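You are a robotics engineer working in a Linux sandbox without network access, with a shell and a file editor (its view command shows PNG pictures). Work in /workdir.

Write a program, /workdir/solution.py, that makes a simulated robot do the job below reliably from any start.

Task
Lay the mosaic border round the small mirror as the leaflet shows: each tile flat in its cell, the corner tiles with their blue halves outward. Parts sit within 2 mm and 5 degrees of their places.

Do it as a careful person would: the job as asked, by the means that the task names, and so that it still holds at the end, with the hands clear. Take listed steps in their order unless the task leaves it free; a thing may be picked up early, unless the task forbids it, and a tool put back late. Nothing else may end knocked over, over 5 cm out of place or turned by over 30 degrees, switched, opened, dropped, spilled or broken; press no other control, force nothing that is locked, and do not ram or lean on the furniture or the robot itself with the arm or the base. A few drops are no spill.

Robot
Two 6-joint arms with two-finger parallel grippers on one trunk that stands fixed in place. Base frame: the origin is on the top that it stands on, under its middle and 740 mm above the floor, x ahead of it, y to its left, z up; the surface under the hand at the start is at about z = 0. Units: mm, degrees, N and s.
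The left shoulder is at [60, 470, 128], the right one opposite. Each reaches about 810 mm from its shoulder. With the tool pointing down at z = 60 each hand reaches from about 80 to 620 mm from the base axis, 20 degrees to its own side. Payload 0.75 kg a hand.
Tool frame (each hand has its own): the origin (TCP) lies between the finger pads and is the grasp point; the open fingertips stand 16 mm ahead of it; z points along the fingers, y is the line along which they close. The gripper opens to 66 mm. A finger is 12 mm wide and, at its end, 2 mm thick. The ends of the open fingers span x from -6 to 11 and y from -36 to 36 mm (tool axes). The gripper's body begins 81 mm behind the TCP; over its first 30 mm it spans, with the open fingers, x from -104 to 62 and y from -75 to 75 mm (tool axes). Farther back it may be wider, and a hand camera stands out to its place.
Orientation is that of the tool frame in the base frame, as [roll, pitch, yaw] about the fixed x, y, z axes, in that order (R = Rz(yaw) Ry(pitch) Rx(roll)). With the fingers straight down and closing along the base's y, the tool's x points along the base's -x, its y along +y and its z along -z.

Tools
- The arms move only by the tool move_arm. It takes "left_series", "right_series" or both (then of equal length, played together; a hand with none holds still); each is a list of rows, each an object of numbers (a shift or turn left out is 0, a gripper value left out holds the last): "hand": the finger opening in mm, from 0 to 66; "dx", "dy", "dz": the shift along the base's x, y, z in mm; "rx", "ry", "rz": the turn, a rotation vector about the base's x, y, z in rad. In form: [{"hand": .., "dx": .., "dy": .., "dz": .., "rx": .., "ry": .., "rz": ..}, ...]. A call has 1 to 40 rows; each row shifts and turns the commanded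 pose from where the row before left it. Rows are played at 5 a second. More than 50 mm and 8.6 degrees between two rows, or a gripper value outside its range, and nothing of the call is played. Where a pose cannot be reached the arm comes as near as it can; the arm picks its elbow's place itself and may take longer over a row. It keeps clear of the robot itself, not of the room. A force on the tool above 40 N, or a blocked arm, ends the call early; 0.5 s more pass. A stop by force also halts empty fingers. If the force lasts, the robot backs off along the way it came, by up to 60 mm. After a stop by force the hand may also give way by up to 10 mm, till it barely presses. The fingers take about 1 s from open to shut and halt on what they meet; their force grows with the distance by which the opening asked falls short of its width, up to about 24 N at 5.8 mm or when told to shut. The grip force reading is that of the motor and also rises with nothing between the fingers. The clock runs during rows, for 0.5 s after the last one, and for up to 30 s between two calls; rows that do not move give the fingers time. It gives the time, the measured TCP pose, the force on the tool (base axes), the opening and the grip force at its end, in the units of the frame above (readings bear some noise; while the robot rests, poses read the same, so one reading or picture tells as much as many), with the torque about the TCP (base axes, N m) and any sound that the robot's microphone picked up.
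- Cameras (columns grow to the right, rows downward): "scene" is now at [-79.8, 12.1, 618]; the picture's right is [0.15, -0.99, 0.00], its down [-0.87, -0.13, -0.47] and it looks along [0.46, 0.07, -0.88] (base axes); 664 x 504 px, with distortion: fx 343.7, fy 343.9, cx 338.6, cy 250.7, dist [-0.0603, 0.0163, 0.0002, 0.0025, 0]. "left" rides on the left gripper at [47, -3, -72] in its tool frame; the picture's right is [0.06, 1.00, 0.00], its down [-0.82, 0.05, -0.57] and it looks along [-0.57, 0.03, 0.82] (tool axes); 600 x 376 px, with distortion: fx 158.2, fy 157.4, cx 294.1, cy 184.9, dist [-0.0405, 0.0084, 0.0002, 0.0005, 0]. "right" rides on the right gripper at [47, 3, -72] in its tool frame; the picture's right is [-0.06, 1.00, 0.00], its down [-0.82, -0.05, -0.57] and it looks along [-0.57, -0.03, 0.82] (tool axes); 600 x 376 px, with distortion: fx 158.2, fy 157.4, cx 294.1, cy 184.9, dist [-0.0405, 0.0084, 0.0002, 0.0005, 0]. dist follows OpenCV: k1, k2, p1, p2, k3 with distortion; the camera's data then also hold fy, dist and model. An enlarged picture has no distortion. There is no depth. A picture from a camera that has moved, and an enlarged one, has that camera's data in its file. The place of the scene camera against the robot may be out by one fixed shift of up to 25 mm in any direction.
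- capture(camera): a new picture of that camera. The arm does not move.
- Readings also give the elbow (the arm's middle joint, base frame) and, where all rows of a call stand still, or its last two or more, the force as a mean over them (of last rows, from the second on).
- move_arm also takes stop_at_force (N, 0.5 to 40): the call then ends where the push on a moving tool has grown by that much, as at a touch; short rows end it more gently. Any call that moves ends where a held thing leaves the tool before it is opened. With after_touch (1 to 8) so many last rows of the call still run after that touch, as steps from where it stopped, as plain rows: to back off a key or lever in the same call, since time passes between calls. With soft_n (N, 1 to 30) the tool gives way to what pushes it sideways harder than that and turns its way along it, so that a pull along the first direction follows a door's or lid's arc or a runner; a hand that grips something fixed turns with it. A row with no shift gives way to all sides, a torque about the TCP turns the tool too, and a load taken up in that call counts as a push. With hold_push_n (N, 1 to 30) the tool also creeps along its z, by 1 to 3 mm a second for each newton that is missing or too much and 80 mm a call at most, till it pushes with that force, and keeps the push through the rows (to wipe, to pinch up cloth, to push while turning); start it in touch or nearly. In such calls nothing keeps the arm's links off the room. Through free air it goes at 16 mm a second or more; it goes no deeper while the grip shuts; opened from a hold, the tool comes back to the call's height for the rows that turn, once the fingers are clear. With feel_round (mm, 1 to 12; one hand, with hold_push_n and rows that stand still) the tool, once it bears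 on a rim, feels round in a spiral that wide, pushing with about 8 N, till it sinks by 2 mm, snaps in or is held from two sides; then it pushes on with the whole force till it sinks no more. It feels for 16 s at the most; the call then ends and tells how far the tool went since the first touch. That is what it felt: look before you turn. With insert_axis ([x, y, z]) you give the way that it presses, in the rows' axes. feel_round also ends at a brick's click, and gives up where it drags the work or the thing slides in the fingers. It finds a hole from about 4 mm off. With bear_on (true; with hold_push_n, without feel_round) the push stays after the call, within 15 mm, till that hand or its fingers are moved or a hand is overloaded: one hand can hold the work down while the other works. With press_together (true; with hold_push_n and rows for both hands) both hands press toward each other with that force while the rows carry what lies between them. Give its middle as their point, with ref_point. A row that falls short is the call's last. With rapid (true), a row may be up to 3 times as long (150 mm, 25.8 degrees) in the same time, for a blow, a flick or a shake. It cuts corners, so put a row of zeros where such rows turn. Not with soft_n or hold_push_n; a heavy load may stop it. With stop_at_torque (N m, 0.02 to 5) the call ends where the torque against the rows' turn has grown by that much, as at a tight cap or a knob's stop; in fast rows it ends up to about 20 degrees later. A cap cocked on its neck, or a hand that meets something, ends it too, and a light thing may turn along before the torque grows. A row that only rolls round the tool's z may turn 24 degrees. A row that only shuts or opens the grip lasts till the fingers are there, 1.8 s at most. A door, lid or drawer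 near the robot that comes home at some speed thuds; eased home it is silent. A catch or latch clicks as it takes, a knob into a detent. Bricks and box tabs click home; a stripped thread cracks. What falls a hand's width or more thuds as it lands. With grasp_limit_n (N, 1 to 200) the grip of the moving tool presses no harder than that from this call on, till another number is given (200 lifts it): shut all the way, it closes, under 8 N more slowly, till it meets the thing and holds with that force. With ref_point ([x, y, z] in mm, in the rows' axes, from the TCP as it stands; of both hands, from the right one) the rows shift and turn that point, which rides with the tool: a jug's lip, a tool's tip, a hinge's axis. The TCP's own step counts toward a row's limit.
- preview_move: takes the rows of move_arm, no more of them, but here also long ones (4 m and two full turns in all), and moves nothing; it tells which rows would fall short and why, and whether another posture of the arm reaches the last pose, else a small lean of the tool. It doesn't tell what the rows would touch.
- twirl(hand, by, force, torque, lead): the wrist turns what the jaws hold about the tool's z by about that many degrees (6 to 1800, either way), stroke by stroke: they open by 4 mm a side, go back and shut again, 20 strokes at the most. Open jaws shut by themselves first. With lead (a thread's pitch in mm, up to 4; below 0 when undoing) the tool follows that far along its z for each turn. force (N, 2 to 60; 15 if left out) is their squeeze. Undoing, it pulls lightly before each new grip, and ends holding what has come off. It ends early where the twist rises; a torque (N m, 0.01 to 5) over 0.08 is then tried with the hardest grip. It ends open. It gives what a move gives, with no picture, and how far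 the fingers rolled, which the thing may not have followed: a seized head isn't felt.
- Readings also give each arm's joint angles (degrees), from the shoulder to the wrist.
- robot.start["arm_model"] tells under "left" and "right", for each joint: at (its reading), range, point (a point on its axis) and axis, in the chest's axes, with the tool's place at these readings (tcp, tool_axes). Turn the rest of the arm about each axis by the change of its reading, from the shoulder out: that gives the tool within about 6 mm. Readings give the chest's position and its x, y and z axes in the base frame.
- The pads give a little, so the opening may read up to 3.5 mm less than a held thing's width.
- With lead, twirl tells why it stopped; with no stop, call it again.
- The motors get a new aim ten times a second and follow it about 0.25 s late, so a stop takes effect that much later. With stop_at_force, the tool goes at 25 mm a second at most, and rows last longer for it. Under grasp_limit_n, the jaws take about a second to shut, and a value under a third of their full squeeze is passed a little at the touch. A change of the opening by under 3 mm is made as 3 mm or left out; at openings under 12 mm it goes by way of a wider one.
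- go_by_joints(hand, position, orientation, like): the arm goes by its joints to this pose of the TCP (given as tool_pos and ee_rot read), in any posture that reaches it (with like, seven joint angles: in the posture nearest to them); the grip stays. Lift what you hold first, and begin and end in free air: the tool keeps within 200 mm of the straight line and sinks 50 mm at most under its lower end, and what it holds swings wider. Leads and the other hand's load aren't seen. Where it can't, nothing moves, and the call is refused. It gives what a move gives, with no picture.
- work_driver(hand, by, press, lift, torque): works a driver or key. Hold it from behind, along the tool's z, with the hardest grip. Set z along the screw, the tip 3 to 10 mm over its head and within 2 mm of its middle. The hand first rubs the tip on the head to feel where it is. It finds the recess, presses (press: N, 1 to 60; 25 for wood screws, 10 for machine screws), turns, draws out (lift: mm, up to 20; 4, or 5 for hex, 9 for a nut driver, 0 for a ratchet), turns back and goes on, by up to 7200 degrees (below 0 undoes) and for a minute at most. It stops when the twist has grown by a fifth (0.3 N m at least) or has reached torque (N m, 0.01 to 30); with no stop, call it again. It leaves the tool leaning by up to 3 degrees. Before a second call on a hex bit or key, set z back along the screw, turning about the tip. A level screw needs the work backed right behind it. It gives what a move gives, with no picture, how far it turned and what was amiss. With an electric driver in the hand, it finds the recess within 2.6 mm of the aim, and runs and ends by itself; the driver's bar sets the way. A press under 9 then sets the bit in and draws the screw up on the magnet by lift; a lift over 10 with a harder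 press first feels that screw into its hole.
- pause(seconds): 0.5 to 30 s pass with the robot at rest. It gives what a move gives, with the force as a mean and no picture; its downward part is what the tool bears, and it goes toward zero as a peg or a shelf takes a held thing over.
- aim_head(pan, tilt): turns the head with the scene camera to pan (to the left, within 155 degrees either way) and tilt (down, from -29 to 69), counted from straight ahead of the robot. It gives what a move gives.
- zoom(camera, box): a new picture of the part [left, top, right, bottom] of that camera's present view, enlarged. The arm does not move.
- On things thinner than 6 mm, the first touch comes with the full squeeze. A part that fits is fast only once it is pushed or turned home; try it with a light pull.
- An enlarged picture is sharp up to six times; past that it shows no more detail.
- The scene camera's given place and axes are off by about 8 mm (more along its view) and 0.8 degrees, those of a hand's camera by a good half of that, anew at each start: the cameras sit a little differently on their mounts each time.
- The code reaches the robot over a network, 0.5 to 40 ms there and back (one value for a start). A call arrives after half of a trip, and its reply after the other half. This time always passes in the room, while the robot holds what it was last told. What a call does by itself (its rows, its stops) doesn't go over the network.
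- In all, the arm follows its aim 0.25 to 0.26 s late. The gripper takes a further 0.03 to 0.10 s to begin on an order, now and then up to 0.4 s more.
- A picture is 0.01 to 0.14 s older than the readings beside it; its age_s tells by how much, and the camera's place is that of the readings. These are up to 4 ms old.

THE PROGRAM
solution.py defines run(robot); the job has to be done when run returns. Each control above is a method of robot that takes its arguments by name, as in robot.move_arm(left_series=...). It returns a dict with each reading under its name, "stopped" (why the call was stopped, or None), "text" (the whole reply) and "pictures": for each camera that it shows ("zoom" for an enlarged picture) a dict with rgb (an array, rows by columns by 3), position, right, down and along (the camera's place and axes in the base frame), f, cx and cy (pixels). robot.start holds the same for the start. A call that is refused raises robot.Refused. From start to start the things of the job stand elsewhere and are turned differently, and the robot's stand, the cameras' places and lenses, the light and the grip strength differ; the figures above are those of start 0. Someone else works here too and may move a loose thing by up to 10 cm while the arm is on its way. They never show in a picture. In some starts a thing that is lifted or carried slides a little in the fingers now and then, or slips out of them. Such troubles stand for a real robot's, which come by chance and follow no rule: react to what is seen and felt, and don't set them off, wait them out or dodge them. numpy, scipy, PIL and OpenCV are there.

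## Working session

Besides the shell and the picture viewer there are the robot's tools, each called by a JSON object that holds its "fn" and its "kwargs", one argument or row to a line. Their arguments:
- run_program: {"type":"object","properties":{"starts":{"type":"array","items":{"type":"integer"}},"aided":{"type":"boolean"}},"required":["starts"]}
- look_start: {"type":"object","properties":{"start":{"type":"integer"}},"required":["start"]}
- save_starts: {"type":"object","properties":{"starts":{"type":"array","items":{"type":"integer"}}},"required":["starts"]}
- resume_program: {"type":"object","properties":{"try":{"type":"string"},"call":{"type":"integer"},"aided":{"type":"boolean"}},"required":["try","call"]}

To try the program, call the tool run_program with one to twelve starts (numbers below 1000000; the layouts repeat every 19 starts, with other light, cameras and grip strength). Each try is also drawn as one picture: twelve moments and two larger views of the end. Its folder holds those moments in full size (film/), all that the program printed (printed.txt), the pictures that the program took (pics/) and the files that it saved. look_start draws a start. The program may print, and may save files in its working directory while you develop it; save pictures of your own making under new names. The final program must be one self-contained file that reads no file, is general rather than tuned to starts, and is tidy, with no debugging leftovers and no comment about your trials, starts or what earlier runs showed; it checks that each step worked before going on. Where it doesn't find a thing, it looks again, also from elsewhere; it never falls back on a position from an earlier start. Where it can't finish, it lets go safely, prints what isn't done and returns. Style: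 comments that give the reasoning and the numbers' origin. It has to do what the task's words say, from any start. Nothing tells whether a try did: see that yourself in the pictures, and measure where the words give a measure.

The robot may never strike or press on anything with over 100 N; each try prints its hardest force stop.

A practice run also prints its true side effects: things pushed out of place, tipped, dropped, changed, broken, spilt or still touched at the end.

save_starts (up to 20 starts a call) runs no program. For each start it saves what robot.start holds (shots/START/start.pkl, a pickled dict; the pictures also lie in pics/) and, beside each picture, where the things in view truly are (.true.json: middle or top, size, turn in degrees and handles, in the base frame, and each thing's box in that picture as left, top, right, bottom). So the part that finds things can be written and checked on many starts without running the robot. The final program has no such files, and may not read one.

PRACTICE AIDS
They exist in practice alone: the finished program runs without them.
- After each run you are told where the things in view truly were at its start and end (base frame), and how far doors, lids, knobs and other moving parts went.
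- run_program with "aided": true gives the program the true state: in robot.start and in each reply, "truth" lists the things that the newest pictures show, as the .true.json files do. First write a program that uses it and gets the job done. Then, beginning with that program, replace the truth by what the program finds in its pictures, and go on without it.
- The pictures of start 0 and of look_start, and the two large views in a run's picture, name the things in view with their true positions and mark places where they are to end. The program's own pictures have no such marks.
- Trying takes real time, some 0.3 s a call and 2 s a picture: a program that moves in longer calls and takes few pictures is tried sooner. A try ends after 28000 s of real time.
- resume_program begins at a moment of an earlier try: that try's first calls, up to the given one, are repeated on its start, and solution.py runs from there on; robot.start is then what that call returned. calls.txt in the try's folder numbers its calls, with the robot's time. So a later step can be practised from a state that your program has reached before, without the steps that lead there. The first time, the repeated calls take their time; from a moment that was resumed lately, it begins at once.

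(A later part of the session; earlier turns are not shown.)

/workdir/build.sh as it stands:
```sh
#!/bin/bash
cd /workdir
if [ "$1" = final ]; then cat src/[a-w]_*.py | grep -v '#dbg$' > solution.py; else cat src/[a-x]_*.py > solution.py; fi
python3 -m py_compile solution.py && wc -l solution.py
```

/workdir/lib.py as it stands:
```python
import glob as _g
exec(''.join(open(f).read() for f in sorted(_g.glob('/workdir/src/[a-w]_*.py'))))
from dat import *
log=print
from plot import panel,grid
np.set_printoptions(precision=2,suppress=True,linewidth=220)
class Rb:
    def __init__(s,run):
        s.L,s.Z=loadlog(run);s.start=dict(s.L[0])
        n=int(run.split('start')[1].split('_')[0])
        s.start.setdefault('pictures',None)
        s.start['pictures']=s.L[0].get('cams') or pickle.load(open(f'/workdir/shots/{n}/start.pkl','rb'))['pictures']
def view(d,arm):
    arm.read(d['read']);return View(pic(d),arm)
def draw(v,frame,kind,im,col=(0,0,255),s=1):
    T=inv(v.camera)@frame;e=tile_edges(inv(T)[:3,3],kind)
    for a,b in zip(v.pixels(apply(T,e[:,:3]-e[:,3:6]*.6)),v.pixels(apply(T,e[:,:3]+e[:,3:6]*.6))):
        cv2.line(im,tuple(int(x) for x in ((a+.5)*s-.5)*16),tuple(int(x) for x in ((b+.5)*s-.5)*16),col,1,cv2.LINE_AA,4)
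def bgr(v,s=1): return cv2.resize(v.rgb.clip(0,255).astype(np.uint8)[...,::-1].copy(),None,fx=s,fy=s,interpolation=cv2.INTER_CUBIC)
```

```bash
cd /workdir && sed -n 1,450p src/g_job.py
```

```text
# --------------------------------------------------------------------------------------------------------------- Job

# Parts of the hand camera's view (pixels): the ground below the hand, the board, the space between the fingers,
# the fingertips, and what lies ahead of the fingertips.
WIDE, MIDDLE, NEAR = [130, 0, 470, 213], [150, 10, 450, 198], [190, 65, 410, 203]
TIPS, AHEAD = [205, 110, 385, 223], [175, 100, 425, 257]
CARRY = 78.0  # the TCP's height for crossing: a held tile then clears the laid ones by 25 mm
MAT = 10.0    # the mat's thickness
ROLL = 110.0  # how far a tile may tumble when it falls from carrying height
GAPE = 42.0   # the opening for taking a tile: 7 mm to spare on each side


class Loose:
    """A tile that is not in its cell.

    votes is about the number of pictures that have shown it; exact tells that its pose is known from near by.
    """

    def __init__(self, kind, frame, votes, exact=False):
        self.kind, self.frame, self.votes, self.exact = kind, frame, votes, exact
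        self.moves = 0   # how often it has been set down to be taken anew
        self.misses = 0  # how often taking it has failed


def hold(count, pitch):
    """The tool's pose in the frame of a tile that it holds, after so many quarter turns and leaning by pitch.

    The tips' middle is 2 mm off the tool's axis. They reach 1 mm past the tile's middle, which leaves them
    1.5 mm over the mirror when the tile is in its cell.
    """
    return quarter(count) @ pose(turn=rot(Y * np.radians(pitch))) @ DOWN @ pose((-2, 0, 1 - TIP[2]))


def hover(tool):
    """Where to wait before a grasp. Drawn back along its fingers, the hand sees the tile however it leans."""
    return raised(tool @ pose(Z * -45), CARRY)


def squared(held):
    """A tile's pose in the tool's frame once the pads have squared and centred it."""
    axis = held[:3, np.argmax(abs(held[1, :3]))]
    return pose(held[:3, 3] * (1, 0, 1), rot(np.cross(axis * np.sign(axis[1]), Y)) @ held[:3, :3])


def on_ground(frame, place):
    """A tile that is turned as in this pose, touching the ground with its middle over a place."""
    return pose(place - Z * (CORNERS @ frame[2, :3]).min(), frame[:3, :3])


def lean_cost(pitch):
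    """An upright grasp is best. Leaning far the one way, the hand camera sees the tile's face edge-on."""
    return (pitch / 25) ** 2 + max(-pitch - 20, 0) / 15


class Scene:
    """What is known of the board and the tiles, and the ways of looking that keep it true."""

    def __init__(self, robot):
        self.robot = robot
        self.arms = [Arm(robot, name) for name in ("left", "right")]
        self.working = None  # the arm that is over the table
        self.board = None    # the board's pose, as last seen
        self.plane = None    # the same, as last seen whole
        self.laid = {}       # for each filled cell, the tile's pose on the board
        self.loose = []
        self.falls = []      # kind and place of each tile that fell out of the hand, and where it was set down since
        self.mat = self.mat_size = None  # the frame of the mat's top, and its half sizes
        self.bare = None                 # places on mat or table with room for a tile
        self.other_sites = cycle(((80, 0), (-60, 35), (50, -40), (-20, -70), (80, 60)))  # for overlook

    def open_cells(self, kind):
        return [cell for cell in RING if KIND[cell] == kind and cell not in self.laid]

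    def surplus(self, kind):
        """How many more tiles of a kind have been seen than there are cells open for them."""
        return sum(tile.kind == kind and tile.votes > 0.7 for tile in self.loose) - len(self.open_cells(kind))

    def from_fall(self, kind, frame):
        """How far a pose is from where a tile of that kind fell. Within ROLL, a tile may lie any way up."""
        return min((np.linalg.norm(frame[:2, 3] - at) for fallen, at in self.falls if fallen == kind), default=np.inf)

    def laid_tiles(self):
        """Kinds and poses (base frame) of the tiles laid."""
        return [(KIND[cell], self.board @ frame) for cell, frame in self.laid.items()]

    def laid_poses(self):
        return [self.board @ frame for frame in self.laid.values()]

    def is_laid(self, frame):
        return any(np.linalg.norm(laid[:3, 3] - frame[:3, 3]) < 7 for laid in self.laid_poses())

    def over_rim(self, places):
        """How far outside the board's outline these places are; below zero, they are over the board."""
        return (abs(apply(inv(self.board), places)[..., :2]) - BOARD).max(-1)

    def parking(self, arm):
        """High up beside the mat, out of the other arm's way."""
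        return flat(400, arm.side * 400, 240) @ DOWN

    def use(self, arm):
        """Only one hand at a time is over the work; the other waits at its own side."""
        if self.working not in (None, arm):
            self.working.travel(self.parking(self.working), 130)
        self.working = arm

    def overlook(self, arm, outward=0, yaw=0):
        """Three pictures that together cover this arm's half of the table; shifted and turned, from new angles."""
        self.use(arm)
        views = []
        for x, y in ((410, 230), (300, 150), (200, 190)):
            tool = flat(x, arm.side * (y + outward), 270, arm.side * yaw) @ DOWN
            if arm.room(arm.solve(tool)) > -1:
                arm.travel(tool, 130, 66)
                views.append(arm.look(WIDE))
                self.robot.mark(kind="survey", board=self.board, laid=dict(self.laid)) #dbg
        return views

    def view_board(self, arm, out, aside, z, roll):
        """A picture from over the board: so far out from the shoulder and aside, with the last joint near roll."""
        ahead = unit((self.board[:3, 3] - arm.shoulder) * (1, 1, 0))
        yaw = arm.side * (roll - np.degrees(np.arctan2(-arm.side * ahead[1], ahead[0])))
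        for back in range(0, 300, 15):
            place = self.board[:3, 3] + (out - back) * ahead + aside * np.cross(Z, ahead)
            tool = flat(*place[:2], z, yaw) @ pose(X * 25) @ DOWN
            if arm.room(arm.solve(tool)) > 2:
                arm.travel(tool, CARRY)
                return arm.look(WIDE)
        raise Trouble("the board is out of reach")

    def search_board(self, view, guesses):
        """The best fit of the board from rough guesses, or None if less than 70 % of its edges are there."""
        # The pattern is the same after a half turn, but the cells already filled must keep their names.
        guesses = [guess @ quarter(2 * (guess[:3, 0] @ self.board[:3, 0] < 0)) for guess in guesses]
        fits = [fit_board(view, guess, (10, 7, 4, 1.8, 1), (12, 12, 10, 4, 4, 5), self.laid) for guess in guesses]
        fit = max(fits, key=lambda fit: fit[2] - 0.5 * fit[3])
        log("   board", fit[0][:3, 3], "%.1f %.1f" % (yaw_of(fit[0]), tilt_of(fit[0])), fit[2:]) #dbg
        return fit if fit[2] >= max(0.7 * fit[3], 40) else None

    def find_board(self, arm):
        """Find the board anew, wherever it may have been moved. Gives the picture that shows it."""
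        self.use(arm)
        for site in ((0, 0, 150, 0), (-40, 40, 170, 80), (0, -40, 190, -70), (-60, 0, 220, 40)):
            view = self.view_board(arm, *site)
            self.robot.mark(kind="find", board=self.board, laid=dict(self.laid)) #dbg
            fit = self.search_board(view, [self.board]) or self.search_board(view, spot_board(view))
            if fit:
                self.board = self.plane = fit[0]
                return view
        raise Trouble("the board can't be found")

    def follow_board(self, view, reaches, marks=None, held=(), sunk=0.0):
        """Refit the board from near by. False if too few of its edges are where they should be.

        Such a picture may show just one strip of the border, which tells little of height and tilt. These are
        taken to be as when the board was last seen whole, within the arm's own errors of 1 mm and 0.3 degrees.
        """
        seen = inv(self.plane) @ self.board
        expected = self.plane @ flat(*seen[:2, 3], -sunk, yaw_of(seen))
        doubt = (reaches[0], reaches[0], 1, 0.3, 0.3, reaches[0] / 3)
        board, _, agree, tried = fit_board(view, self.board, reaches, doubt, self.laid, marks, held, expected)
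        self.robot.mark(board0=self.board, board=board, plane=self.plane, laid=dict(self.laid)) #dbg
        log("   board change", gap(self.board, board)[:3], np.degrees(gap(self.board, board)[3:]), "z %.1f" % gap(expected, board)[2], agree, tried) #dbg
        # A board that overhangs the mat may rock over its edge; it is then several mm higher or lower.
        if agree >= max(0.6 * tried, 10) and abs(gap(expected, board)[2]) < 3.5:
            self.board = board
        return self.board is board

    def see_fingers(self, arm):
        """The fingertips at two openings, which tell where the camera sits; the ground behind them must be bright."""
        for x, y in ((400, 400), (430, 340), (350, 440), (440, 430), (430, 250), (430, 120)):
            arm.travel(flat(x, arm.side * y, 240) @ DOWN, 130)
            tips, mount = [], arm.given_mount
            # Close together, one finger's edge could pass for the other's tip; the first picture narrows the search.
            for opening, within in ((60, 100), (16, 20)):
                arm.grip(opening)
                tips.append((arm.opening, fingertips(arm.look(TIPS), mount, within)))
                self.robot.mark(kind="finger") #dbg
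                mount, misfit = fit_mount(arm, tips)
            log(arm.name, "tips", misfit, mount[:3, 3]) #dbg
            if misfit < 6:
                arm.mount = mount
                return tips
        raise Trouble("the fingertips can't be made out")

    def prepare(self):
        """Learn both arms' errors from pictures of the fingertips and of the board from many sides."""
        tips, sightings, self.board = {}, [], None
        for arm in self.arms:
            self.use(arm)
            tips[arm.name] = self.see_fingers(arm)
            views = self.overlook(arm)
            gains = balance_for(views)
            arm.balance = arm.balance * gains
            for view in views:
                view.rgb *= gains
            if self.board is None:
                self.board = max((fit_board(view, guess, (12, 8, 4, 2), (15, 15, 15, 5, 5, 5))
                                  for view in views for guess in spot_board(view)), key=lambda fit: fit[2])[0]
            # Heights and wrist turns differ widely, so that each joint's error shows apart from the others'.
            own = []
            for site in ((0, 0, 180, 60), (-60, 40, 120, 0), (0, -40, 90, -70), (-50, 0, 130, -145),
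                         (-90, -30, 150, 130), (20, 40, 90, 70)):
                view = self.view_board(arm, *site)
                self.robot.mark(kind="calib") #dbg
                fit = (own and self.search_board(view, [self.board])) or self.search_board(view, spot_board(view))
                if fit:
                    own.append((arm, view.q, inv(view.camera) @ fit[0], fit[1]))
                    self.board, misfits = calibrate([arm], fit[0], own, tips)
                    if max(misfits) > 3:
                        own.pop(int(np.argmax(misfits)))
            if len(own) < 4:
                raise Trouble("the board wasn't seen well")
            sightings += own
        self.board, misfits = calibrate(self.arms, self.board, sightings, tips)
        log("calibrated", self.board[:3, 3], yaw_of(self.board), tilt_of(self.board), np.array(misfits)) #dbg
        for arm in self.arms: log("   ", arm.errors, arm.mount[:3, 3]) #dbg
        self.robot.mark(cal={a.name: (a.errors, a.mount, a.balance) for a in self.arms}, sightings=[(s[0].name, *s[1:]) for s in sightings], tips=tips) #dbg
        if max(misfits) > 3:
            raise Trouble("the pictures of the board disagree")

    def glimpses(self, view):
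        """The loose tiles in a picture from afar, each taken to lie flat: (weight, kind, pose)."""
        found, eye, level = [], view.camera[:3, 3], self.board[2, 3] - 7
        outlines = [(outline, white) for white in ((80, 0.7), None)[:1 + bool(self.falls)]
                    for outline in blobs(view, (30, -480), (560, 500), level, 1.2, self.laid_tiles(), 4, white)]
        for outline, white in outlines:
            middle = np.r_[(outline.max(0) + outline.min(0)) / 2, level]
            # A tile's middle is 9 mm under the ribs' top when it lies on the mat, and 5 mm over it on the board.
            z = level + (12 if self.over_rim(middle) < 0 else -2)
            middle = eye + (middle - eye) * (z - eye[2]) / (level - eye[2])
            starts = [flat(*middle, yaw) for yaw in (0, 30, 60)]
            error, frame = poses_for(view, outline, level, starts, np.array([1, 1, 0, 0, 0, 1]))[0]
            kind, frame, sure = read_face(view, frame)
            if white and error < 4.5 and sure > 0.35:
                found.append((sure / max(1, error / 1.5), kind, frame))
            # Near a fall, and short of the leaflet's pictures, any patch may be a tile on edge or face down.
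            elif middle[0] < 490 and any(self.from_fall(fallen, frame) < ROLL for fallen in ORDER):
                found.append((0.03, kind, frame))
        return [glimpse for glimpse in found if not self.is_laid(glimpse[2])]

    def list_tiles(self, glimpses):
        """Join the glimpses of one place into one loose tile. Two tiles' middles are at least 28 mm apart."""
        groups, self.loose = [], []
        for glimpse in sorted(glimpses, key=lambda glimpse: -glimpse[0]):
            near = [group for group in groups if np.linalg.norm((group[0][2] - glimpse[2])[:2, 3]) < 18]
            if near:
                near[0].append(glimpse)
            else:
                groups.append([glimpse])
        for group in groups:
            # Glare makes any tile look white, but not from every side.
            kind = max(ORDER, key=lambda k: sum(w for w, seen, _ in group if seen == k) * (0.4 if k == "white" else 1))
            frame = next(frame for _, seen, frame in group if seen == kind)
            self.loose.append(Loose(kind, frame, sum(weight for weight, _, _ in group)))

    def map_ground(self, views):
        """Find the mat, and where it or the table lies bare."""
        # The board's ribs stand 14.5 mm over the mat; a board that tips over the mat's edge is lower.
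        top = self.board[2, 3] - 14.5 + tilt_of(self.board) / 2
        grey = wood = 0
        for view in views:
            rgb, valid, places = view.from_above((90, -420), (490, 420), top - 3, 3)
            masks = colour_masks(rgb)
            grey = grey + valid * np.where(masks["white"] & (rgb[..., 2] < 110), 1, -1)
            wood = wood + valid * np.where((rgb[..., 0] > 1.3 * rgb[..., 2]) & ~masks["yellow"], 1, -1)
        # The board may cut the mat in two. The arms' feet are grey too, but under 100 cm2 of them is on this map.
        _, labels, stats, _ = cv2.connectedComponentsWithStats(
            cv2.morphologyEx(np.uint8(grey > 0), cv2.MORPH_OPEN, np.ones((5, 5), np.uint8)))
        mat = places[(labels > 0) & (stats[labels, 4] * 3 ** 2 > 10000)]
        if len(mat) == 0:
            raise Trouble("the mat can't be made out")
        middle, size, yaw = cv2.minAreaRect(mat[:, :2].astype(np.float32))
        self.mat, self.mat_size = flat(*middle, top, yaw), np.array(size) / 2
        log("  mat", np.round(middle), np.round(size), round(yaw, 1), "top %.1f" % top) #dbg
        self.bare = []
        for votes, z in ((grey, top), (wood, top - MAT)):
            patches = cv2.erode(np.uint8(votes > 0), np.ones((17, 17), np.uint8), borderValue=0) > 0  # of 50 mm
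            self.bare += [(x, y, z) for x, y, _ in places[::3, ::3][patches[::3, ::3]] if abs(y) < 305]

    def afloat(self, frame):
        """How far a tile in this pose would be over the mat or the table; below zero, it would be sunk in it.

        On the board it may lie on other tiles, or reach down from the rim.
        """
        inside = -self.over_rim(frame[:3, 3])
        if inside > 0:
            return min(apply(inv(self.board) @ frame, CORNERS)[:, 2].min() + RIB, 0) if inside > 14 else 0.0
        feet = apply(inv(self.mat) @ frame, CORNERS if tilt_of(frame) > 5 else [-frame[2, :3] * TILE[2]])
        outside = (abs(feet[:, :2]) - self.mat_size).max(1)
        # The mat's outline is known to 3 mm.
        return min(((feet[:, 2] + MAT * (outside > doubt)).min() for doubt in (-3, 3)), key=abs)

    def survey(self):
        """Find the board, list the loose tiles and map the ground. While tiles are missing, look from new places."""
        view = self.find_board(self.working)
        for cell in list(self.laid):
            if cell_state(view, self.board, cell, self.laid_poses()) == "empty":
                del self.laid[cell]
        glimpses, views = self.glimpses(view), []
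        for again in range(3):
            site = next(self.other_sites) if again else (0, 0)
            for arm in self.arms[::-1] if self.working is self.arms[1] else self.arms:
                for view in self.overlook(arm, *site):
                    glimpses += self.glimpses(view)
                    views.append(view)
            self.list_tiles(glimpses)
            if all(self.surplus(kind) >= 0 for kind in ORDER):
                break
        self.map_ground(views)
        for t in sorted(self.loose, key=lambda t: t.kind): log("  loose", t.kind, t.frame[:2, 3].round(), "%.1f" % t.votes, self.robot.near(t.frame)) #dbg

    def at_rest(self, view, frame, lowest=-np.inf):
        """A loose tile's pose from one picture, put right by what is known of how tiles rest."""
        # Glare that is taken for an edge makes a tile look smaller, and so farther off than it is.
        frame = nearer(view, frame, max(lowest - frame[2, 3], -2 - self.afloat(frame), 0))
        # One picture tells a tile's tilt to 2 degrees only. Off the board, one that seems nearly level is level.
        level = tilt_of(frame) < 5 and frame[2, 2] > 0 and self.over_rim(frame[:3, 3]) > 0
        return flat(*frame[:3, 3], yaw_of(frame)) if level else frame

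    def inspect(self, arm, tile):
        """Look at a tile from near by, and put right what is known of it."""
        view, fallen = arm.look(NEAR), self.from_fall(tile.kind, tile.frame) < ROLL
        self.robot.mark(kind="tile", frame=tile.frame, board=self.board, laid=dict(self.laid)) #dbg
        if tile.exact:
            slack = 1.5 if tilt_of(tile.frame) else 0.02
            frame, borne, _ = fit_tile(view, tile.frame, tile.kind, (3, 1.5, 0.8), (2, 2, 2, slack, slack, 1.5),
                                       others=self.laid_poses())
            log("   again", frame[:3, 3], "yaw %.1f tilt %.1f borne %.2f" % (yaw_of(frame), tilt_of(frame), borne)) #dbg
            kind, turned, _ = (read_fallen if fallen else read_face)(view, frame, tile.kind)
            if borne > 0.65 and kind == tile.kind:
                tile.frame = self.at_rest(view, turned, tile.frame[2, 3] - 1.2)
                return
        tile.exact = False
        fit = find_tile(view, tile.frame, tile.kind, self.laid_tiles(), self.afloat, fallen)
        if fit is None or self.is_laid(fit[4]):
            raise Trouble("the tile isn't where it was")
        log("   tile", fit[3], fit[4][:3, 3], "yaw %.1f tilt %.1f borne %.2f sure %.2f" % (yaw_of(fit[4]), tilt_of(fit[4]), fit[1], fit[2]), fit[4][:3, 2] if fallen else "", self.robot.near(fit[4])) #dbg
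        tile.kind, tile.frame, tile.exact = fit[3], self.at_rest(view, same_way(fit[3], fit[4], tile.frame)), True

    def lie_of(self, view, cell):
        """How a cell's tile lies in one picture: its pose on the board, and whether its colours are right.

        None if the picture doesn't bear its edges out.
        """
        others = [self.board @ frame for other, frame in self.laid.items() if other != cell]
        home = self.board @ self.laid[cell]
        frame, borne, _ = fit_tile(view, home, KIND[cell], (2.5, 1.5, 0.8, 0.6), (1.5, 1.5, 1, 3, 3, 3),
                                   others=others, sunk=True)
        kind, turned, _ = read_face(view, frame, KIND[cell])
        off = inv(seat(cell)) @ inv(self.board) @ frame #dbg
        log("   lie", cell, off[:3, 3], "yaw %.1f tilt %.1f" % (wrap(yaw_of(off), 90), tilt_of(off)), "%.2f" % borne, kind, "%.2f" % _) #dbg
        return None if borne < 0.6 else (inv(self.board) @ frame, kind == KIND[cell] and np.allclose(turned, frame))

    def view_cell(self, cell, ahead, box, used):
        """A picture of a cell, with the hand so far past it, from a side not yet used; None if there is none."""
        home, sites = self.board @ seat(cell), []
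        for arm, yaw in product(self.arms, range(0, 360, 45)):
            facing = flat(*home[:3, 3], yaw_of(home) + yaw)
            tool = facing @ pose((ahead, 0, 42)) @ DOWN
            q = arm.solve(tool)
            if arm.room(q) > 1 and (yaw, ahead) not in used:
                # From over the board, the camera sees the most of it.
                cost = np.linalg.norm((apply(facing, X * -60) - self.board[:3, 3])[:2]) / 50
                sites.append((cost + (abs(q[5] - arm.q[5]) / 90 if arm is self.working else 4), yaw, arm, tool))
        if not sites:
            return None
        _, yaw, arm, tool = min(sites, key=lambda site: site[0])
        used.add((yaw, ahead))
        self.use(arm)
        arm.travel(tool, tool[2, 3] if arm.pose[2, 3] < 120 else 130, 66)
        view = arm.look(box)
        self.robot.mark(kind="laid", cell=cell) #dbg
        return view

    def check_cell(self, cell):
        """Whether a cell's tile is seated, from a picture from straight above and one at a slant.

        A tile that is caught on one rib leans by 4 degrees, which shows at a slant. One that is caught on two
        lies flat but 2 mm high, which shows where the two pictures' rays to its face cross.
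        """
        used, doubts = set(), 0
        for _ in range(4):
            looks = []
            for ahead, box in ((35, MIDDLE), (-60, AHEAD)):
                view = self.view_cell(cell, ahead, box, used)
                if view is None or not self.follow_board(view, (4, 2, 1, 0.8)):
                    used.clear()
                    self.find_board(self.working)
                    break
                looks.append((apply(inv(self.board), view.camera[:3, 3]), self.lie_of(view, cell)))
            if len(looks) < 2:
                continue
            if all(lie for _, lie in looks):
                (above, right), (aslant, also_right) = (lie for _, lie in looks)
                face = meeting([(eye, apply(lie[0], Z * TILE[2])) for eye, lie in looks])
                off = face - apply(seat(cell), Z * TILE[2])
                log("   check", cell, off, "yaw %.1f tilt %.1f" % (wrap(yaw_of(above), 90), tilt_of(aslant)), right, also_right, self.robot.near(self.board @ above)) #dbg
                # The limits lie halfway between seated and caught, and inside the 2 mm that the task allows.
                if (right or also_right) and tilt_of(aslant) < 2.2 and off[2] < 1.1 and abs(off[:2]).max() < 1.6:
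                    self.laid[cell] = seat(cell) @ flat(*np.clip(off[:2], -PLAY, PLAY), 0, yaw_of(above))
                    return True
            doubts += 1
            if doubts == 2:
                break
        return False


class Job(Scene):
    """The planning and handling. Costs are on a scale where 1 is a slight drawback and 3 a second handling."""

    def __init__(self, robot):
        super().__init__(robot)
        self.held = self.gripped = None  # the held tile's pose in the tool's frame: now, and as it first sat
        self.source = None               # where the held tile was taken from
        self.failed = []                 # arm and tool pose of each grasp that came to nothing

    def effort(self, arm, tool):
        """What it costs the arm to be at a pose and at carrying height above it: infinite if it can't."""
        q = arm.solve(tool)
        room = arm.room(q)
        if room > 0:
            room = min(room, arm.room(arm.solve(raised(tool, CARRY), q)) + 1)
        return np.inf if room <= 0 else 3 / (room + 1) + (tilt_of(tool) / 20) ** 2

    def finger_room(self, tool, tile):
        """How far (mm) the open fingers stay from the other tiles, the board, the mat and the table."""
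        tips = apply(tool, [(x, side * y, TIP[2]) for x in (-5, 2, 9) for side in (-1, 1) for y in (17, GAPE / 2 + 3)])
        boxes = [(other.frame, TILE) for other in self.loose if other is not tile and other.votes > 0.7]
        boxes += [(frame, TILE) for frame in self.laid_poses()] + [(self.board @ pose(Z * -8), np.r_[BOARD, 6])]
        # To graze the mat's edge or the table does no harm, so these count as 4 and 2 mm lower than they are.
        boxes += [(self.mat @ pose(Z * (-4 - 5)), np.r_[self.mat_size - 1.5, 5]),
                  (self.mat @ pose(Z * (-MAT - 2 - 5)), np.array([1000, 1000, 5]))]
        return min((abs(apply(inv(frame), tips)) - half).max(1).min() for frame, half in boxes)

    def layings(self, arm, kind, grasp):
        """The ways to lay a tile that is held so, cheapest first: (cost, cell, quarter turns)."""
        ways = []
        for cell in self.open_cells(kind):
            for count in [OUTWARD[cell]] if kind == "corner" else range(4):
                tool = seat(cell) @ quarter(count) @ grasp
                # The fingers close across the border, so that neither comes down on a neighbour.
                beside = [tuple(np.rint(cell + side * tool[:2, 1]).astype(int)) for side in (-1, 1)]
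                if not any(other in (self.laid if kind == "corner" else RING) for other in beside):
                    # The camera sees most of the board when it is on the side of the board's middle.
                    blind = 0.3 * unit(tool[:2, 3]) @ tool[:2, 0]
                    ways.append((self.effort(arm, self.board @ tool) + blind, cell, count))
        return sorted(way for way in ways if way[0] < np.inf)
```

```bash
cd /workdir && sed -n 451,880p src/g_job.py; cat src/y_drop.py
```

```text
    def onward(self, kind):
        """For each arm, quarter turn and lean of a grasp from which a flat tile can be laid: what laying costs."""
        costs = {}
        for arm, count, pitch in product(self.arms, range(4), range(-30, 31, 10)):
            ways = self.layings(arm, kind, hold(count, pitch))
            if ways:
                costs[arm, count, pitch] = ways[0][0]
        if not costs:
            raise Trouble(f"the cells for {kind} tiles are out of reach")
        return costs

    def failures(self, tile):
        return [(arm, tool) for arm, tool in self.failed if np.linalg.norm((tool - tile.frame)[:2, 3]) < 22]

    def grasps(self, tile):
        """The ways to take a tile, cheapest first: (cost, arm, grasp, whether to lay it from that grasp)."""
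        ways, failures, onward = [], self.failures(tile), self.onward(tile.kind)
        # After setting down, it still has to be taken at some lean and laid. No tile should go round in circles.
        detour = 3 * (1 + tile.moves) + min(cost + 2.5 * lean_cost(pitch) for (_, _, pitch), cost in onward.items())
        for arm, count, pitch in product(self.arms, range(4), range(-180, 81, 10)):
            grasp = hold(count, pitch)
            tool = tile.frame @ grasp
            # Leaning farther, the gripper's body would come down on the table.
            if tilt_of(tool) > 36 or tool[2, 2] > 0:
                continue
            # The fingers square a tile up only about their own line: one that leans must be set down first.
            rest = min(onward.get((arm, count, pitch), np.inf), detour) if tilt_of(tile.frame) < 12 else detour
            cost = rest + lean_cost(pitch) + 0.2 * (arm is not self.working) + self.effort(arm, tool)
            cost += 3 * np.clip(3 - self.finger_room(tool, tile), 0, 8)
            # After a failure, prefer another side (for the glare), and by all means another lean (for the reach).
            turns = np.degrees([np.linalg.norm(gap(before, tool)[3:]) for other, before in failures if other is arm])
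            ways.append((cost + 2 * np.sum(turns < 40) + 5 * np.sum(turns < 7), arm, grasp, rest < detour))
        return sorted((way for way in ways if way[0] < np.inf), key=lambda way: way[0])

    def plan(self, tile):
        """The cheapest way to take a tile that the arm can really go."""
        for _, arm, grasp, direct in self.grasps(tile):
            self.use(arm)
            log("  plan", arm.name, "%.1f" % _, direct, "tool yaw %.0f tilt %.0f" % (yaw_of(tile.frame @ grasp @ DOWN), tilt_of(tile.frame @ grasp))) #dbg
            if arm.can_pass([hover(tile.frame @ grasp), tile.frame @ grasp]):
                return arm, grasp, direct
            log("  REJECTED") #dbg
        raise Trouble("a tile is out of reach")

    def resting_place(self, arm, tile, grasp):
        """Where on bare ground to set a tile down, so that some arm can take it on from there.

        Gives the pose in which to let it go, and the one in which it comes to rest.
        """
        places = np.reshape(self.bare, (-1, 3))
        if grasp[2, 2] < 0.1:
            # The hand leans by 25 degrees at most; the tile then tips the rest of the way by itself.
            turn, leans = np.eye(4), (25,)
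            onward = sorted(self.onward(tile.kind).items(), key=lambda item: item[1] + 2.5 * lean_cost(item[0][2]))[:12]
        else:
            # One that is held by its back is first stood on edge, which takes 69 degrees of tilt. The grasp gives 30,
            # and on the mat the hand can lean by over 40 to its camera's side.
            turn, leans = pose(turn=rot(grasp[:3, 1] * np.pi / 2)), (48, 43)
            onward = [(way, 0) for way in product(self.arms, range(4), (60, 70))]
            places = places[places[:, 2] > self.mat[2, 3] - MAT / 2]
        others = np.array([other.frame[:2, 3] for other in self.loose if other is not tile] + [(0, 0)])
        reach = {a: np.linalg.norm((places - a.shoulder)[:, :2], axis=1) for a in self.arms}
        room = np.minimum(np.linalg.norm(places[:, None, :2] - others, axis=2).min(1) - 14, self.over_rim(places))
        farthest = np.maximum(reach[arm], np.min([reach[a] for a in {way[0] for way, _ in onward}], axis=0))
        # Between 300 and 520 mm from its shoulder, a hand can turn freely.
        costs = (np.linalg.norm(places - tile.frame[:3, 3], axis=1) / 200 + np.maximum(45 - room, 0) / 4
                 + np.maximum(farthest - 520, 0) / 15 + np.maximum(300 - reach[arm], 0) / 15)
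        for place in places[room > 28][costs[room > 28].argsort()[:60:2]]:
            options = []
            for yaw, lean in product(range(0, 360, 45), leans):
                rested = on_ground(flat(0, 0, 0, yaw) @ turn, place)
                tool = rested @ grasp
                tipped = unit(np.cross(tool[:3, 2], -Z)) * np.radians(max(tilt_of(tool) - lean, 0))
                frame = on_ground(pose(turn=rot(tipped)) @ rested, place)
                cost, camera = self.effort(arm, frame @ grasp), (frame @ grasp @ arm.mount)[:3, 3]
                # Leaning far, the hand has its camera nearly as low as the laid tiles.
                if cost < np.inf and (camera[2] > 60 or self.over_rim(camera) > 25):
                    cost += leans[0] - lean + abs(arm.solve(frame @ grasp)[5] - arm.q[5]) / 200
                    cost += min(rest + lean_cost(pitch) + self.effort(helper, rested @ hold(count, pitch))
                                for (helper, count, pitch), rest in onward)
                    options.append((cost, frame, rested))
            cost, *frames = min(options, key=lambda option: option[0], default=(np.inf,))
            if cost < np.inf:
                return frames
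        raise Trouble("there is no room to set a tile down")

    def pick(self, tile):
        """Take a tile up. Returns whether it can be laid from this grasp."""
        kind = tile.kind
        self.failed.append((None, tile.frame))  # taken back once the tile is up
        for _ in range(4):
            arm, grasp, direct = self.plan(tile)
            self.failed[-1] = arm, tile.frame @ grasp
            arm.travel(hover(tile.frame @ grasp), CARRY, GAPE)
            before = tile.frame
            self.inspect(arm, tile)
            if tile.kind != kind:
                raise Trouble("the tile is of another kind")
            # Plan again if it lies otherwise than it seemed from afar, or leaves the fingers less room.
            room = self.finger_room(tile.frame @ grasp, tile)
            turned = np.degrees(np.linalg.norm(gap(before, tile.frame)[3:])) > 12
            if not turned and room > min(self.finger_room(before @ grasp, tile) - 1, 2):
                break
            # One picture may mistake a lean, so the next starts afresh; but an overturned tile is hard to find so.
            tile.exact = not turned or tile.frame[2, 2] < 0.3
        if turned:
            raise Trouble("the tile looks different from every side")
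        if room < 2:
            arm.grip(GAPE - 6)
        # A last look, with the fingertips just over the tile.
        arm.settle(tile.frame @ grasp @ pose(Z * -14), 2)
        before = tile.frame
        self.inspect(arm, tile)
        if np.linalg.norm(gap(before, tile.frame) * [1, 1, 1, 30, 30, 30]) > 9 or tile.kind != kind:
            raise Trouble("the tile has moved")
        arm.settle(tile.frame @ grasp, 1.3)
        if arm.miss(tile.frame @ grasp) > 4:
            raise Trouble("the fingers don't get down round the tile")
        arm.grip(0)
        log("   gripped", arm.opening, "off", gap(tile.frame @ grasp, arm.here())[:3]) #dbg
        self.held, self.gripped, self.source = squared(inv(arm.here()) @ tile.frame), None, tile.frame
        arm.rise(CARRY)
        self.see_held(arm.look(NEAR), kind)
        self.robot.mark(kind="held", held=self.held, tkind=tile.kind) #dbg
        self.failed.pop()
        return direct

    def holding(self):
        """The pads give a little: on a tile of 28 mm the opening reads about 27."""
        return self.held is not None and 23 < self.working.opening < 30

    def see_held(self, view, kind):
        """Measure how the tile sits in the fingers, where it may have slid."""
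        if not self.holding():
            raise Trouble("the tile isn't in the fingers")
        tool, others, first = view.arm.tool(view.q), self.laid_poses(), self.gripped is None

        def fit(start, expected, reaches, shift, turn):
            # Between the pads a tile can only shift in their plane, and turn about the line along which they close.
            line = abs(start[1, :3]) > 0.7
            doubt = np.r_[np.where(line, 0.5, shift), np.where(line, turn, 0.15)]
            return fit_tile(view, tool @ start, kind, reaches, doubt, tool @ expected, others)[:2]

        # Glare can feign a turn of several degrees, so the tile has slid only if that explains the picture far better.
        frame, borne = (fit(self.held, self.held, (2, 1, 0.6), 1, 0.3) if first
                        else fit(self.held, self.gripped, (0.8, 0.5), 0.3, 0.2))
        slid = [fit(self.held, squared(self.held), (3, 2, 1, 0.6), 2, 3)] if borne < 0.75 else []
        found = find_tile(view, frame, kind) if max(b for _, b in slid + [(frame, borne)]) < 0.6 else None
        if found:
            start = squared(inv(tool) @ same_way(kind, found[4], frame))
            slid.append(fit(start, start, (2, 1, 0.6), 2, 3))
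        log("      fits %.2f" % borne, ["%.2f" % b for _, b in slid]) if slid else None #dbg
        if slid and max(b for _, b in slid) > borne + 0.15:
            (frame, borne), first = max(slid, key=lambda option: option[1]), True
        if first:
            self.gripped = inv(tool) @ frame
        change = gap(self.held, inv(tool) @ frame) #dbg
        log("   held", (inv(tool) @ frame)[:3, 3], "change", change[:3], np.degrees(change[3:]), "borne %.2f" % borne, "open", view.opening) #dbg
        if borne < 0.45:
            raise Trouble("the tile isn't seen in the fingers")
        self.held = inv(tool) @ frame

    def let_go(self, opening):
        arm = self.working
        arm.grip(opening)
        self.held = None
        arm.rise(arm.here()[2, 3] + 24)

    def put(self, frame):
        """Lower the held tile from 10 mm up into a pose on the ground and let go. Returns where that was."""
        arm, above = self.working, pose(Z * 10) @ frame @ inv(self.held)
        arm.travel(above, CARRY)
        arm.follow([arm.lowered(share * (arm.here()[2, 3] - above[2, 3] + 10)) for share in (0.5, 0.8, 1)], touch=True)
        place = self.carried()[:2, 3]
        self.let_go(GAPE)
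        return place

    def set_down(self, tile):
        """Put the held tile on bare ground, to be taken anew."""
        frame, rested = self.resting_place(self.working, tile, inv(self.held))
        log("  set down at", frame[:3, 3], tilt_of(frame), "tool tilt %.0f" % tilt_of(frame @ inv(self.held))) #dbg
        rested[:2, 3] = self.put(frame)
        self.falls += [(kind, rested[:2, 3]) for kind in ORDER if self.from_fall(kind, tile.frame) < ROLL]
        tile.frame, tile.exact, tile.votes = rested, False, 3
        tile.moves += 1

    def see_both(self, kind, box, reaches, marks=None, sunk=0.0):
        """One picture tells both where the board is and where the held tile is, whatever the arm's errors."""
        view = self.working.look(box)
        self.see_held(view, kind)
        self.robot.mark(kind="both", held=self.held, tkind=kind) #dbg
        if not any(self.follow_board(view, reaches, some, [self.carried()], sunk) for some in (marks, None)):
            raise Trouble("the board isn't where it was")
        return view

    def carried(self):
        return self.working.here() @ self.held

    def align(self, home):
        """Bring the hovering tile to where the shoulder alone will lower it into its cell. False if it is there.

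        Each small step of the wrist scatters by about 0.4 mm, so steps are made till one lands well.
        """
        arm, goal = self.working, self.board @ pose(Z * RIB) @ home
        for steps in range(10):
            tile = self.carried()
            height = tile[2, 3] - goal[2, 3]
            landing = arm.tool(arm.lowered(height + 0.5)) @ self.held
            off = offset(landing, goal)
            # Half of the play is spent here; the rest is left for the way down.
            if np.linalg.norm(off[:2]) < 0.35 - 0.07 * bool(steps) and abs(off[5]) < np.radians(0.6) and height < 6:
                break
            q = arm.step(arm.q, tile[:3, 3], [3, 4, 5], [0, 1, 5], off)
            arm.follow([q if 1.2 < height < 5 else q + arm.lowered(height - 3) - arm.q])
        return steps > 0

    def insert(self, kind, home, marks):
        """From just over its cell, lower the held tile into it. True if it went in."""
        arm = self.working
        for _ in range(3):
            self.see_both(kind, NEAR, (2, 1.2, 0.8), marks)
            log("   low", self.dbg_error(home)) #dbg
            # With its edge 1.5 mm out of level, it would catch on the ribs or lever a neighbour up.
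            if tilt_of(inv(self.board) @ self.carried()) > 3:
                return False
            if not self.align(home):
                break
        depth = (self.carried() - self.board @ home)[2, 3] + 0.5
        arm.follow([arm.lowered(depth * share) for share in (0.3, 0.6, 0.85, 1)], touch=True)
        # On touching, the arm flexes, and its readings go on down by as much as they say the tile is under the floor.
        self.see_both(kind, NEAR, (2, 1.2, 0.8), marks, max((self.board @ home - self.carried())[2, 3], 0))
        foot = CORNERS[CORNERS[:, 2] < 0]
        off = apply(inv(self.board @ home) @ self.carried(), foot)
        log("   down", self.dbg_error(home), "out %.2f top %.2f" % ((abs(off) - TILE)[:, :2].max(), off[:, 2].max() + TILE[2]), "push", arm.push) #dbg
        # Its foot must be inside the ribs and down; how level it lies is checked once the fingers are off it.
        return (abs(off) - TILE)[:, :2].max() < PLAY + 0.1 and off[:, 2].max() + TILE[2] < 3.5

    def over(self, home, height):
        """The tool's pose that has the held tile's foot so high over the ribs of its cell."""
        return self.board @ pose(Z * (RIB + height)) @ home @ inv(self.held)

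    def approach(self, kind, cell, home):
        """Look into a cell, and return the laid tiles that can serve as landmarks once the held one hides it.

        These may have shifted in their cells, so they are measured anew against this cell's ribs.
        """
        arm, tool = self.working, self.over(home, 19)
        # 31 mm past the cell, an upright hand has its camera right over the rib between cell and neighbour.
        sites = [pose(unit(tool[:3, 0] * (1, 1, 0)) * -past) @ tool for past in (31 - 35 * tool[2, 0], 18, 9)]
        arm.travel(next((site for site in sites if arm.room(arm.solve(site)) > 0), tool), CARRY)
        view = self.see_both(kind, MIDDLE, (6, 3, 1.5, 0.8))
        if cell_state(view, self.board, cell, self.laid_poses() + [self.carried()]) == "filled":
            raise Trouble("something lies in the cell")
        marks = []
        for other, frame in self.laid.items():
            if np.linalg.norm((frame - home)[:2, 3]) < 70:
                boxes = [self.board @ box for box in self.laid.values() if box is not frame] + [self.carried()]
                seen, borne, score = fit_tile(view, self.board @ frame, KIND[other], (1.8, 1, 0.6),
                                              (1, 1, 0.01, 0.01, 0.01, 2), others=boxes, sunk=True)
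                seen = inv(self.board) @ seen
                log("   mark", other, (seen - seat(other))[:2, 3], "was", (frame - seat(other))[:2, 3], "%.2f %.1f" % (borne, score)) #dbg
                if borne > 0.6 and score > 9:
                    self.laid[other] = seat(other) @ flat(*np.clip((seen - seat(other))[:2, 3], -1, 1), 0, yaw_of(seen))
                    marks.append(other)
        return marks or None

    def lay(self, tile):
        """Lay the held tile in a cell for its kind, and see that it is seated."""
        arm = self.working
        ways = self.layings(arm, tile.kind, inv(self.held))
        if not ways:
            return self.set_down(tile)
        _, cell, count = ways[0]
        # Between the fingers, a tile looks 0.5 mm farther from the camera's side than it does once it lies free.
        home = seat(cell) @ quarter(count) @ pose(self.held[0, :3] * (-0.5, -0.5, 0))
        log("  lay", cell, count) #dbg
        for attempt in range(9):
            # The wrist's small steps tilt the tile little by little, and it may slide: so start afresh now and then.
            if attempt % 3 == 0 or tilt_of(inv(self.board) @ self.carried()) > 2:
                marks = self.approach(tile.kind, cell, home)
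                arm.settle(self.over(home, 14), 1.1)
                arm.travel(self.over(home, 3.5))
            else:
                arm.follow([arm.lowered(-5)])
            if self.insert(tile.kind, home, marks):
                break
        else:
            raise Trouble("the tile won't go into its cell")
        self.let_go(GAPE - 4)
        self.loose.remove(tile)
        self.laid[cell] = seat(cell) @ quarter(count)
        self.verify(cell)

    def dbg_error(self, home): #dbg
        frame = inv(self.board) @ self.carried() #dbg
        return np.r_[frame[:3, 3] - home[:3, 3], np.degrees(rotvec(frame[:3, :3] @ home[:3, :3].T))] #dbg
 #dbg
    def verify(self, cell):
        """A tile that isn't seated counts as loose again, to be taken up and laid anew."""
        seated = self.check_cell(cell)
        log("   LAID" if seated else "   PERCHED", cell, self.robot.near(self.board @ self.laid[cell])) #dbg
        if not seated:
            self.loose.append(Loose(KIND[cell], self.board @ self.laid.pop(cell), 3, True))

    def review(self):
        """Look over the whole border once more, and closely at any tile that is in doubt."""
        doubted = set(self.laid)
        for arm in self.arms[::-1] if self.working is self.arms[1] else self.arms:
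            view = self.find_board(arm)
            for cell in list(doubted):
                lie = self.lie_of(view, cell)
                if lie and lie[1] and tilt_of(lie[0]) < 2.2 and abs(gap(self.laid[cell], lie[0])[:3]).max() < 1.5:
                    doubted.remove(cell)
        for cell in sorted(doubted, key=lambda cell: (self.board @ seat(cell))[1, 3] * -self.working.side):
            self.verify(cell)

    def recover(self, tile):
        """After a mishap: rise, put down what is still held, and look at everything anew if things may have changed."""
        arm, handled = self.working, self.held is not None
        arm.rise(CARRY + 10)
        if handled and not self.holding():
            self.falls.append((tile.kind, self.carried()[:2, 3]))
        if arm.lost:
            arm.travel(self.parking(arm), 130)
            arm.anchor(arm.solve(self.parking(arm)))
        if self.holding():
            self.find_board(arm)
            self.set_down(tile)
        self.held = None
        if handled or tile is None:
            arm.grip(66)
            self.survey()
        elif tile in self.loose:
            # The surer it is to be there, the more tries it gets before it has to be found anew.
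            tile.misses += 1
            if tile.misses > int(tile.votes > 0.7) + 2 * tile.exact:
                self.loose.remove(tile)

    def next_tile(self, kind):
        """Tiles that lie on the board or have fallen go first; doubtful and troublesome ones go last."""
        def cost(tile):
            place = tile.frame[:3, 3]
            doubt = 9 - 3 * tile.votes if tile.votes <= 0.7 else -5 * (self.over_rim(place) < 0)
            return (doubt + 2 * len(self.failures(tile)) + (place[1] * self.working.side < 0)
                    + min(self.from_fall(kind, tile.frame), ROLL) / 20)

        for tile in self.loose:
            if tile.exact and self.over_rim(tile.frame[:3, 3]) < 0:
                return tile
        for fresh in (False, True):
            # From afar, one that is missing may have passed for another kind; a look from near by will tell.
            doubtful = [tile for tile in self.loose if tile.votes <= 0.7 or self.surplus(tile.kind) > 0]
            tiles = [tile for tile in doubtful if self.surplus(kind) < 0 and self.from_fall(kind, tile.frame) < ROLL]
            tiles = tiles or [tile for tile in self.loose if tile.kind == kind] or doubtful * fresh
            if tiles:
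                tile = min(tiles, key=cost)
                tile.kind = kind
                return tile
            if not fresh:
                self.survey()
        raise Trouble(f"no {kind} tile is to be seen")

    def begin(self):
        for arm in self.arms:
            arm.anchor(arm.solve(self.parking(arm)))
        for attempt in range(3):
            try:
                self.prepare()
                return self.survey()
            except Trouble as trouble:
                log("TROUBLE", trouble) #dbg
                if attempt == 2:
                    raise

    def work(self):
        """Lay tile after tile in the leaflet's order; give up when 40 tries in a row have brought no headway."""
        tile, mishap, most, idle = None, False, 0, 0
        while idle < 40:
            idle = 0 if len(self.laid) > most else idle + 1
            most = max(most, len(self.laid))
            try:
                if mishap:
                    self.recover(tile)
                tile, mishap = None, False
                kind = next((kind for kind in ORDER if self.open_cells(kind)), None)
                if kind is None:
                    self.review()
                    if len(self.laid) == len(RING):
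                        return
                    continue
                tile = self.next_tile(kind)
                log(kind, tile.frame[:3, 3], "call", len(self.robot.log)) #dbg
                if self.pick(tile) and tile.kind == kind:
                    self.lay(tile)
                else:
                    self.set_down(tile)
            except (Trouble, self.robot.Refused, np.linalg.LinAlgError) as trouble:
                print("Trying again:", trouble)
                log("TROUBLE", trouble, "call", len(self.robot.log)) #dbg
                mishap = True
        raise Trouble("no headway")

    def withdraw(self):
        """Put a tile that is still held back where it came from, and take the hand clear of the work."""
        for _ in range(3):
            try:
                if self.holding():
                    self.put(self.source)
                return self.use(None)
            except (Trouble, self.robot.Refused) as trouble:
                print("While withdrawing:", trouble)


def run(robot):
    job = Job(robot)
    try:
        job.begin()
        job.work()
    except (Trouble, robot.Refused) as trouble:
        print("Stopped:", trouble)
    finally:
        job.withdraw()
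    missing = [f"{len(job.open_cells(kind))} {kind}" for kind in ORDER if job.open_cells(kind)]
    print("Tiles not laid: " + ", ".join(missing) if missing else "The border is laid.")


# dev only: forced drops while carrying
import random
_follow=Arm.follow
_job=[None];_drops=[0];_init=Job.__init__
def _ji(self,robot): _init(self,robot);_job[0]=self;random.seed(int(robot.start['left_tool_pos'][0]*10))
Job.__init__=_ji
def _f(self,path,grip=None,touch=False):
    job=_job[0]
    if job.holding() and job.gripped is not None and len(path)>=7 and _drops[0]<6 and random.random()<0.1+0.03*len(job.laid):
        _drops[0]+=1;k=random.choice([len(path)-4,len(path)-4,random.randrange(2,len(path)-3)])
        _follow(self,path[:k]);_follow(self,path[k:k+2],36);self.grip(0)
        log('DROPPED at',self.here()[:3,3],'over rim %.0f'%job.over_rim(self.here()[:3,3]),'laid',len(job.laid),'call',len(self.robot.log));self.lost=True
        raise Trouble('the held thing left the tool')
    return _follow(self,path,grip,touch)
Arm.follow=_f
```

```bash
cd /workdir && ./build.sh final && cat t68.py | head -40; cat t69.py | head -50; awk 'length>120 && !/#dbg$/ {print FILENAME": "FNR": "length}' src/[a-w]_*.py
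```

```text
1826 solution.py
from t63 import *
import lib
lib.THR=.09
for run in ('026_start1902','026_start57','026_start61','026_start65','025_start57'):
    rb,job=job_at(run);mat_of(run,job)
    for d in rb.Z:
        if d['kind']!='tile':continue
        T=[t for t in rb.L[d['n']].get('truth') or [] if 'tile' in t['name'] and t['tilt']>150 and np.linalg.norm(np.array(t['centre'][:2])-d['frame'][:2,3])<15]
        if not T: continue
        kind=T[0]['name'].split()[0];v=view(d,job.arms[d['hand']=='right']);job.board=d['board'];job.laid=d['laid']
        f=find_tile(v,d['frame'],kind,job.laid_tiles(),job.afloat,True)
        if not f: print(run,d['n'],None);continue
        fr=f[4] if f[4][2,2]>0 else f[4]@OVER
        eye=apply(inv(fr),v.camera[:3,3]);slant=(abs(eye)-TILE)/np.linalg.norm(eye);axis=slant[:2].argmax()
        sp=np.insert(FACE[:,:2]*(1,.3),axis,14*np.sign(eye[axis]),axis=1);c=colours_at(v,fr,sp)
        print(run[4:],d['n'],kind,f[3],'prior %.0f'%d['frame'][2,2],np.median(colours_at(v,fr,FACE),0).round(),'side %.2f'%colour_masks(c)[kind].mean(),np.median(c,0).round(),'slant %.2f'%slant[axis])
from t63 import *
import glob,lib
from multiprocessing import Pool
old={};exec(''.join(open(f).read() for f in sorted(glob.glob('/workdir/old/src_025/[a-w]_*.py'))),old)
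def one(run):
    rb,job=job_at(run);mat_of(run,job);out=[]
    for d in [d for d in rb.Z if d['kind']=='tile']:
        v=view(d,job.arms[d['hand']=='right']);job.board=d['board'];job.laid=d['laid']
        k=read_face(v,d['frame'])[0]
        a=find_tile(v,d['frame'],k,job.laid_tiles(),job.afloat);b=old['find_tile'](v,d['frame'],k,job.laid_tiles(),job.afloat)
        c=find_tile(v,d['frame'],k,job.laid_tiles(),job.afloat,True)
        def df(a,b):
            if a is None or b is None: return 0 if a is b else 99
            if a[3]!=b[3]: return 98
            return np.linalg.norm(gap(same_way(a[3],a[4],b[4]),b[4])*[1,1,1,14,14,14])
        out.append((run,d['n'],k,df(a,b),df(c,b),c and c[4][2,2]))
    return out
if __name__=='__main__':
    R=sum(Pool(4).map(one,['021_start20','021_start26','021_start32','021_start37','022_start38','022_start41','022_start48','022_start51']),[])
    print(len(R),'normal >0.5:',[r[:4] for r in R if r[3]>.5]);print('fallen mode >1.5:',[r for r in R if r[4]>1.5])
src/d_tile.py: 245: 121
src/d_tile.py: 247: 121
```

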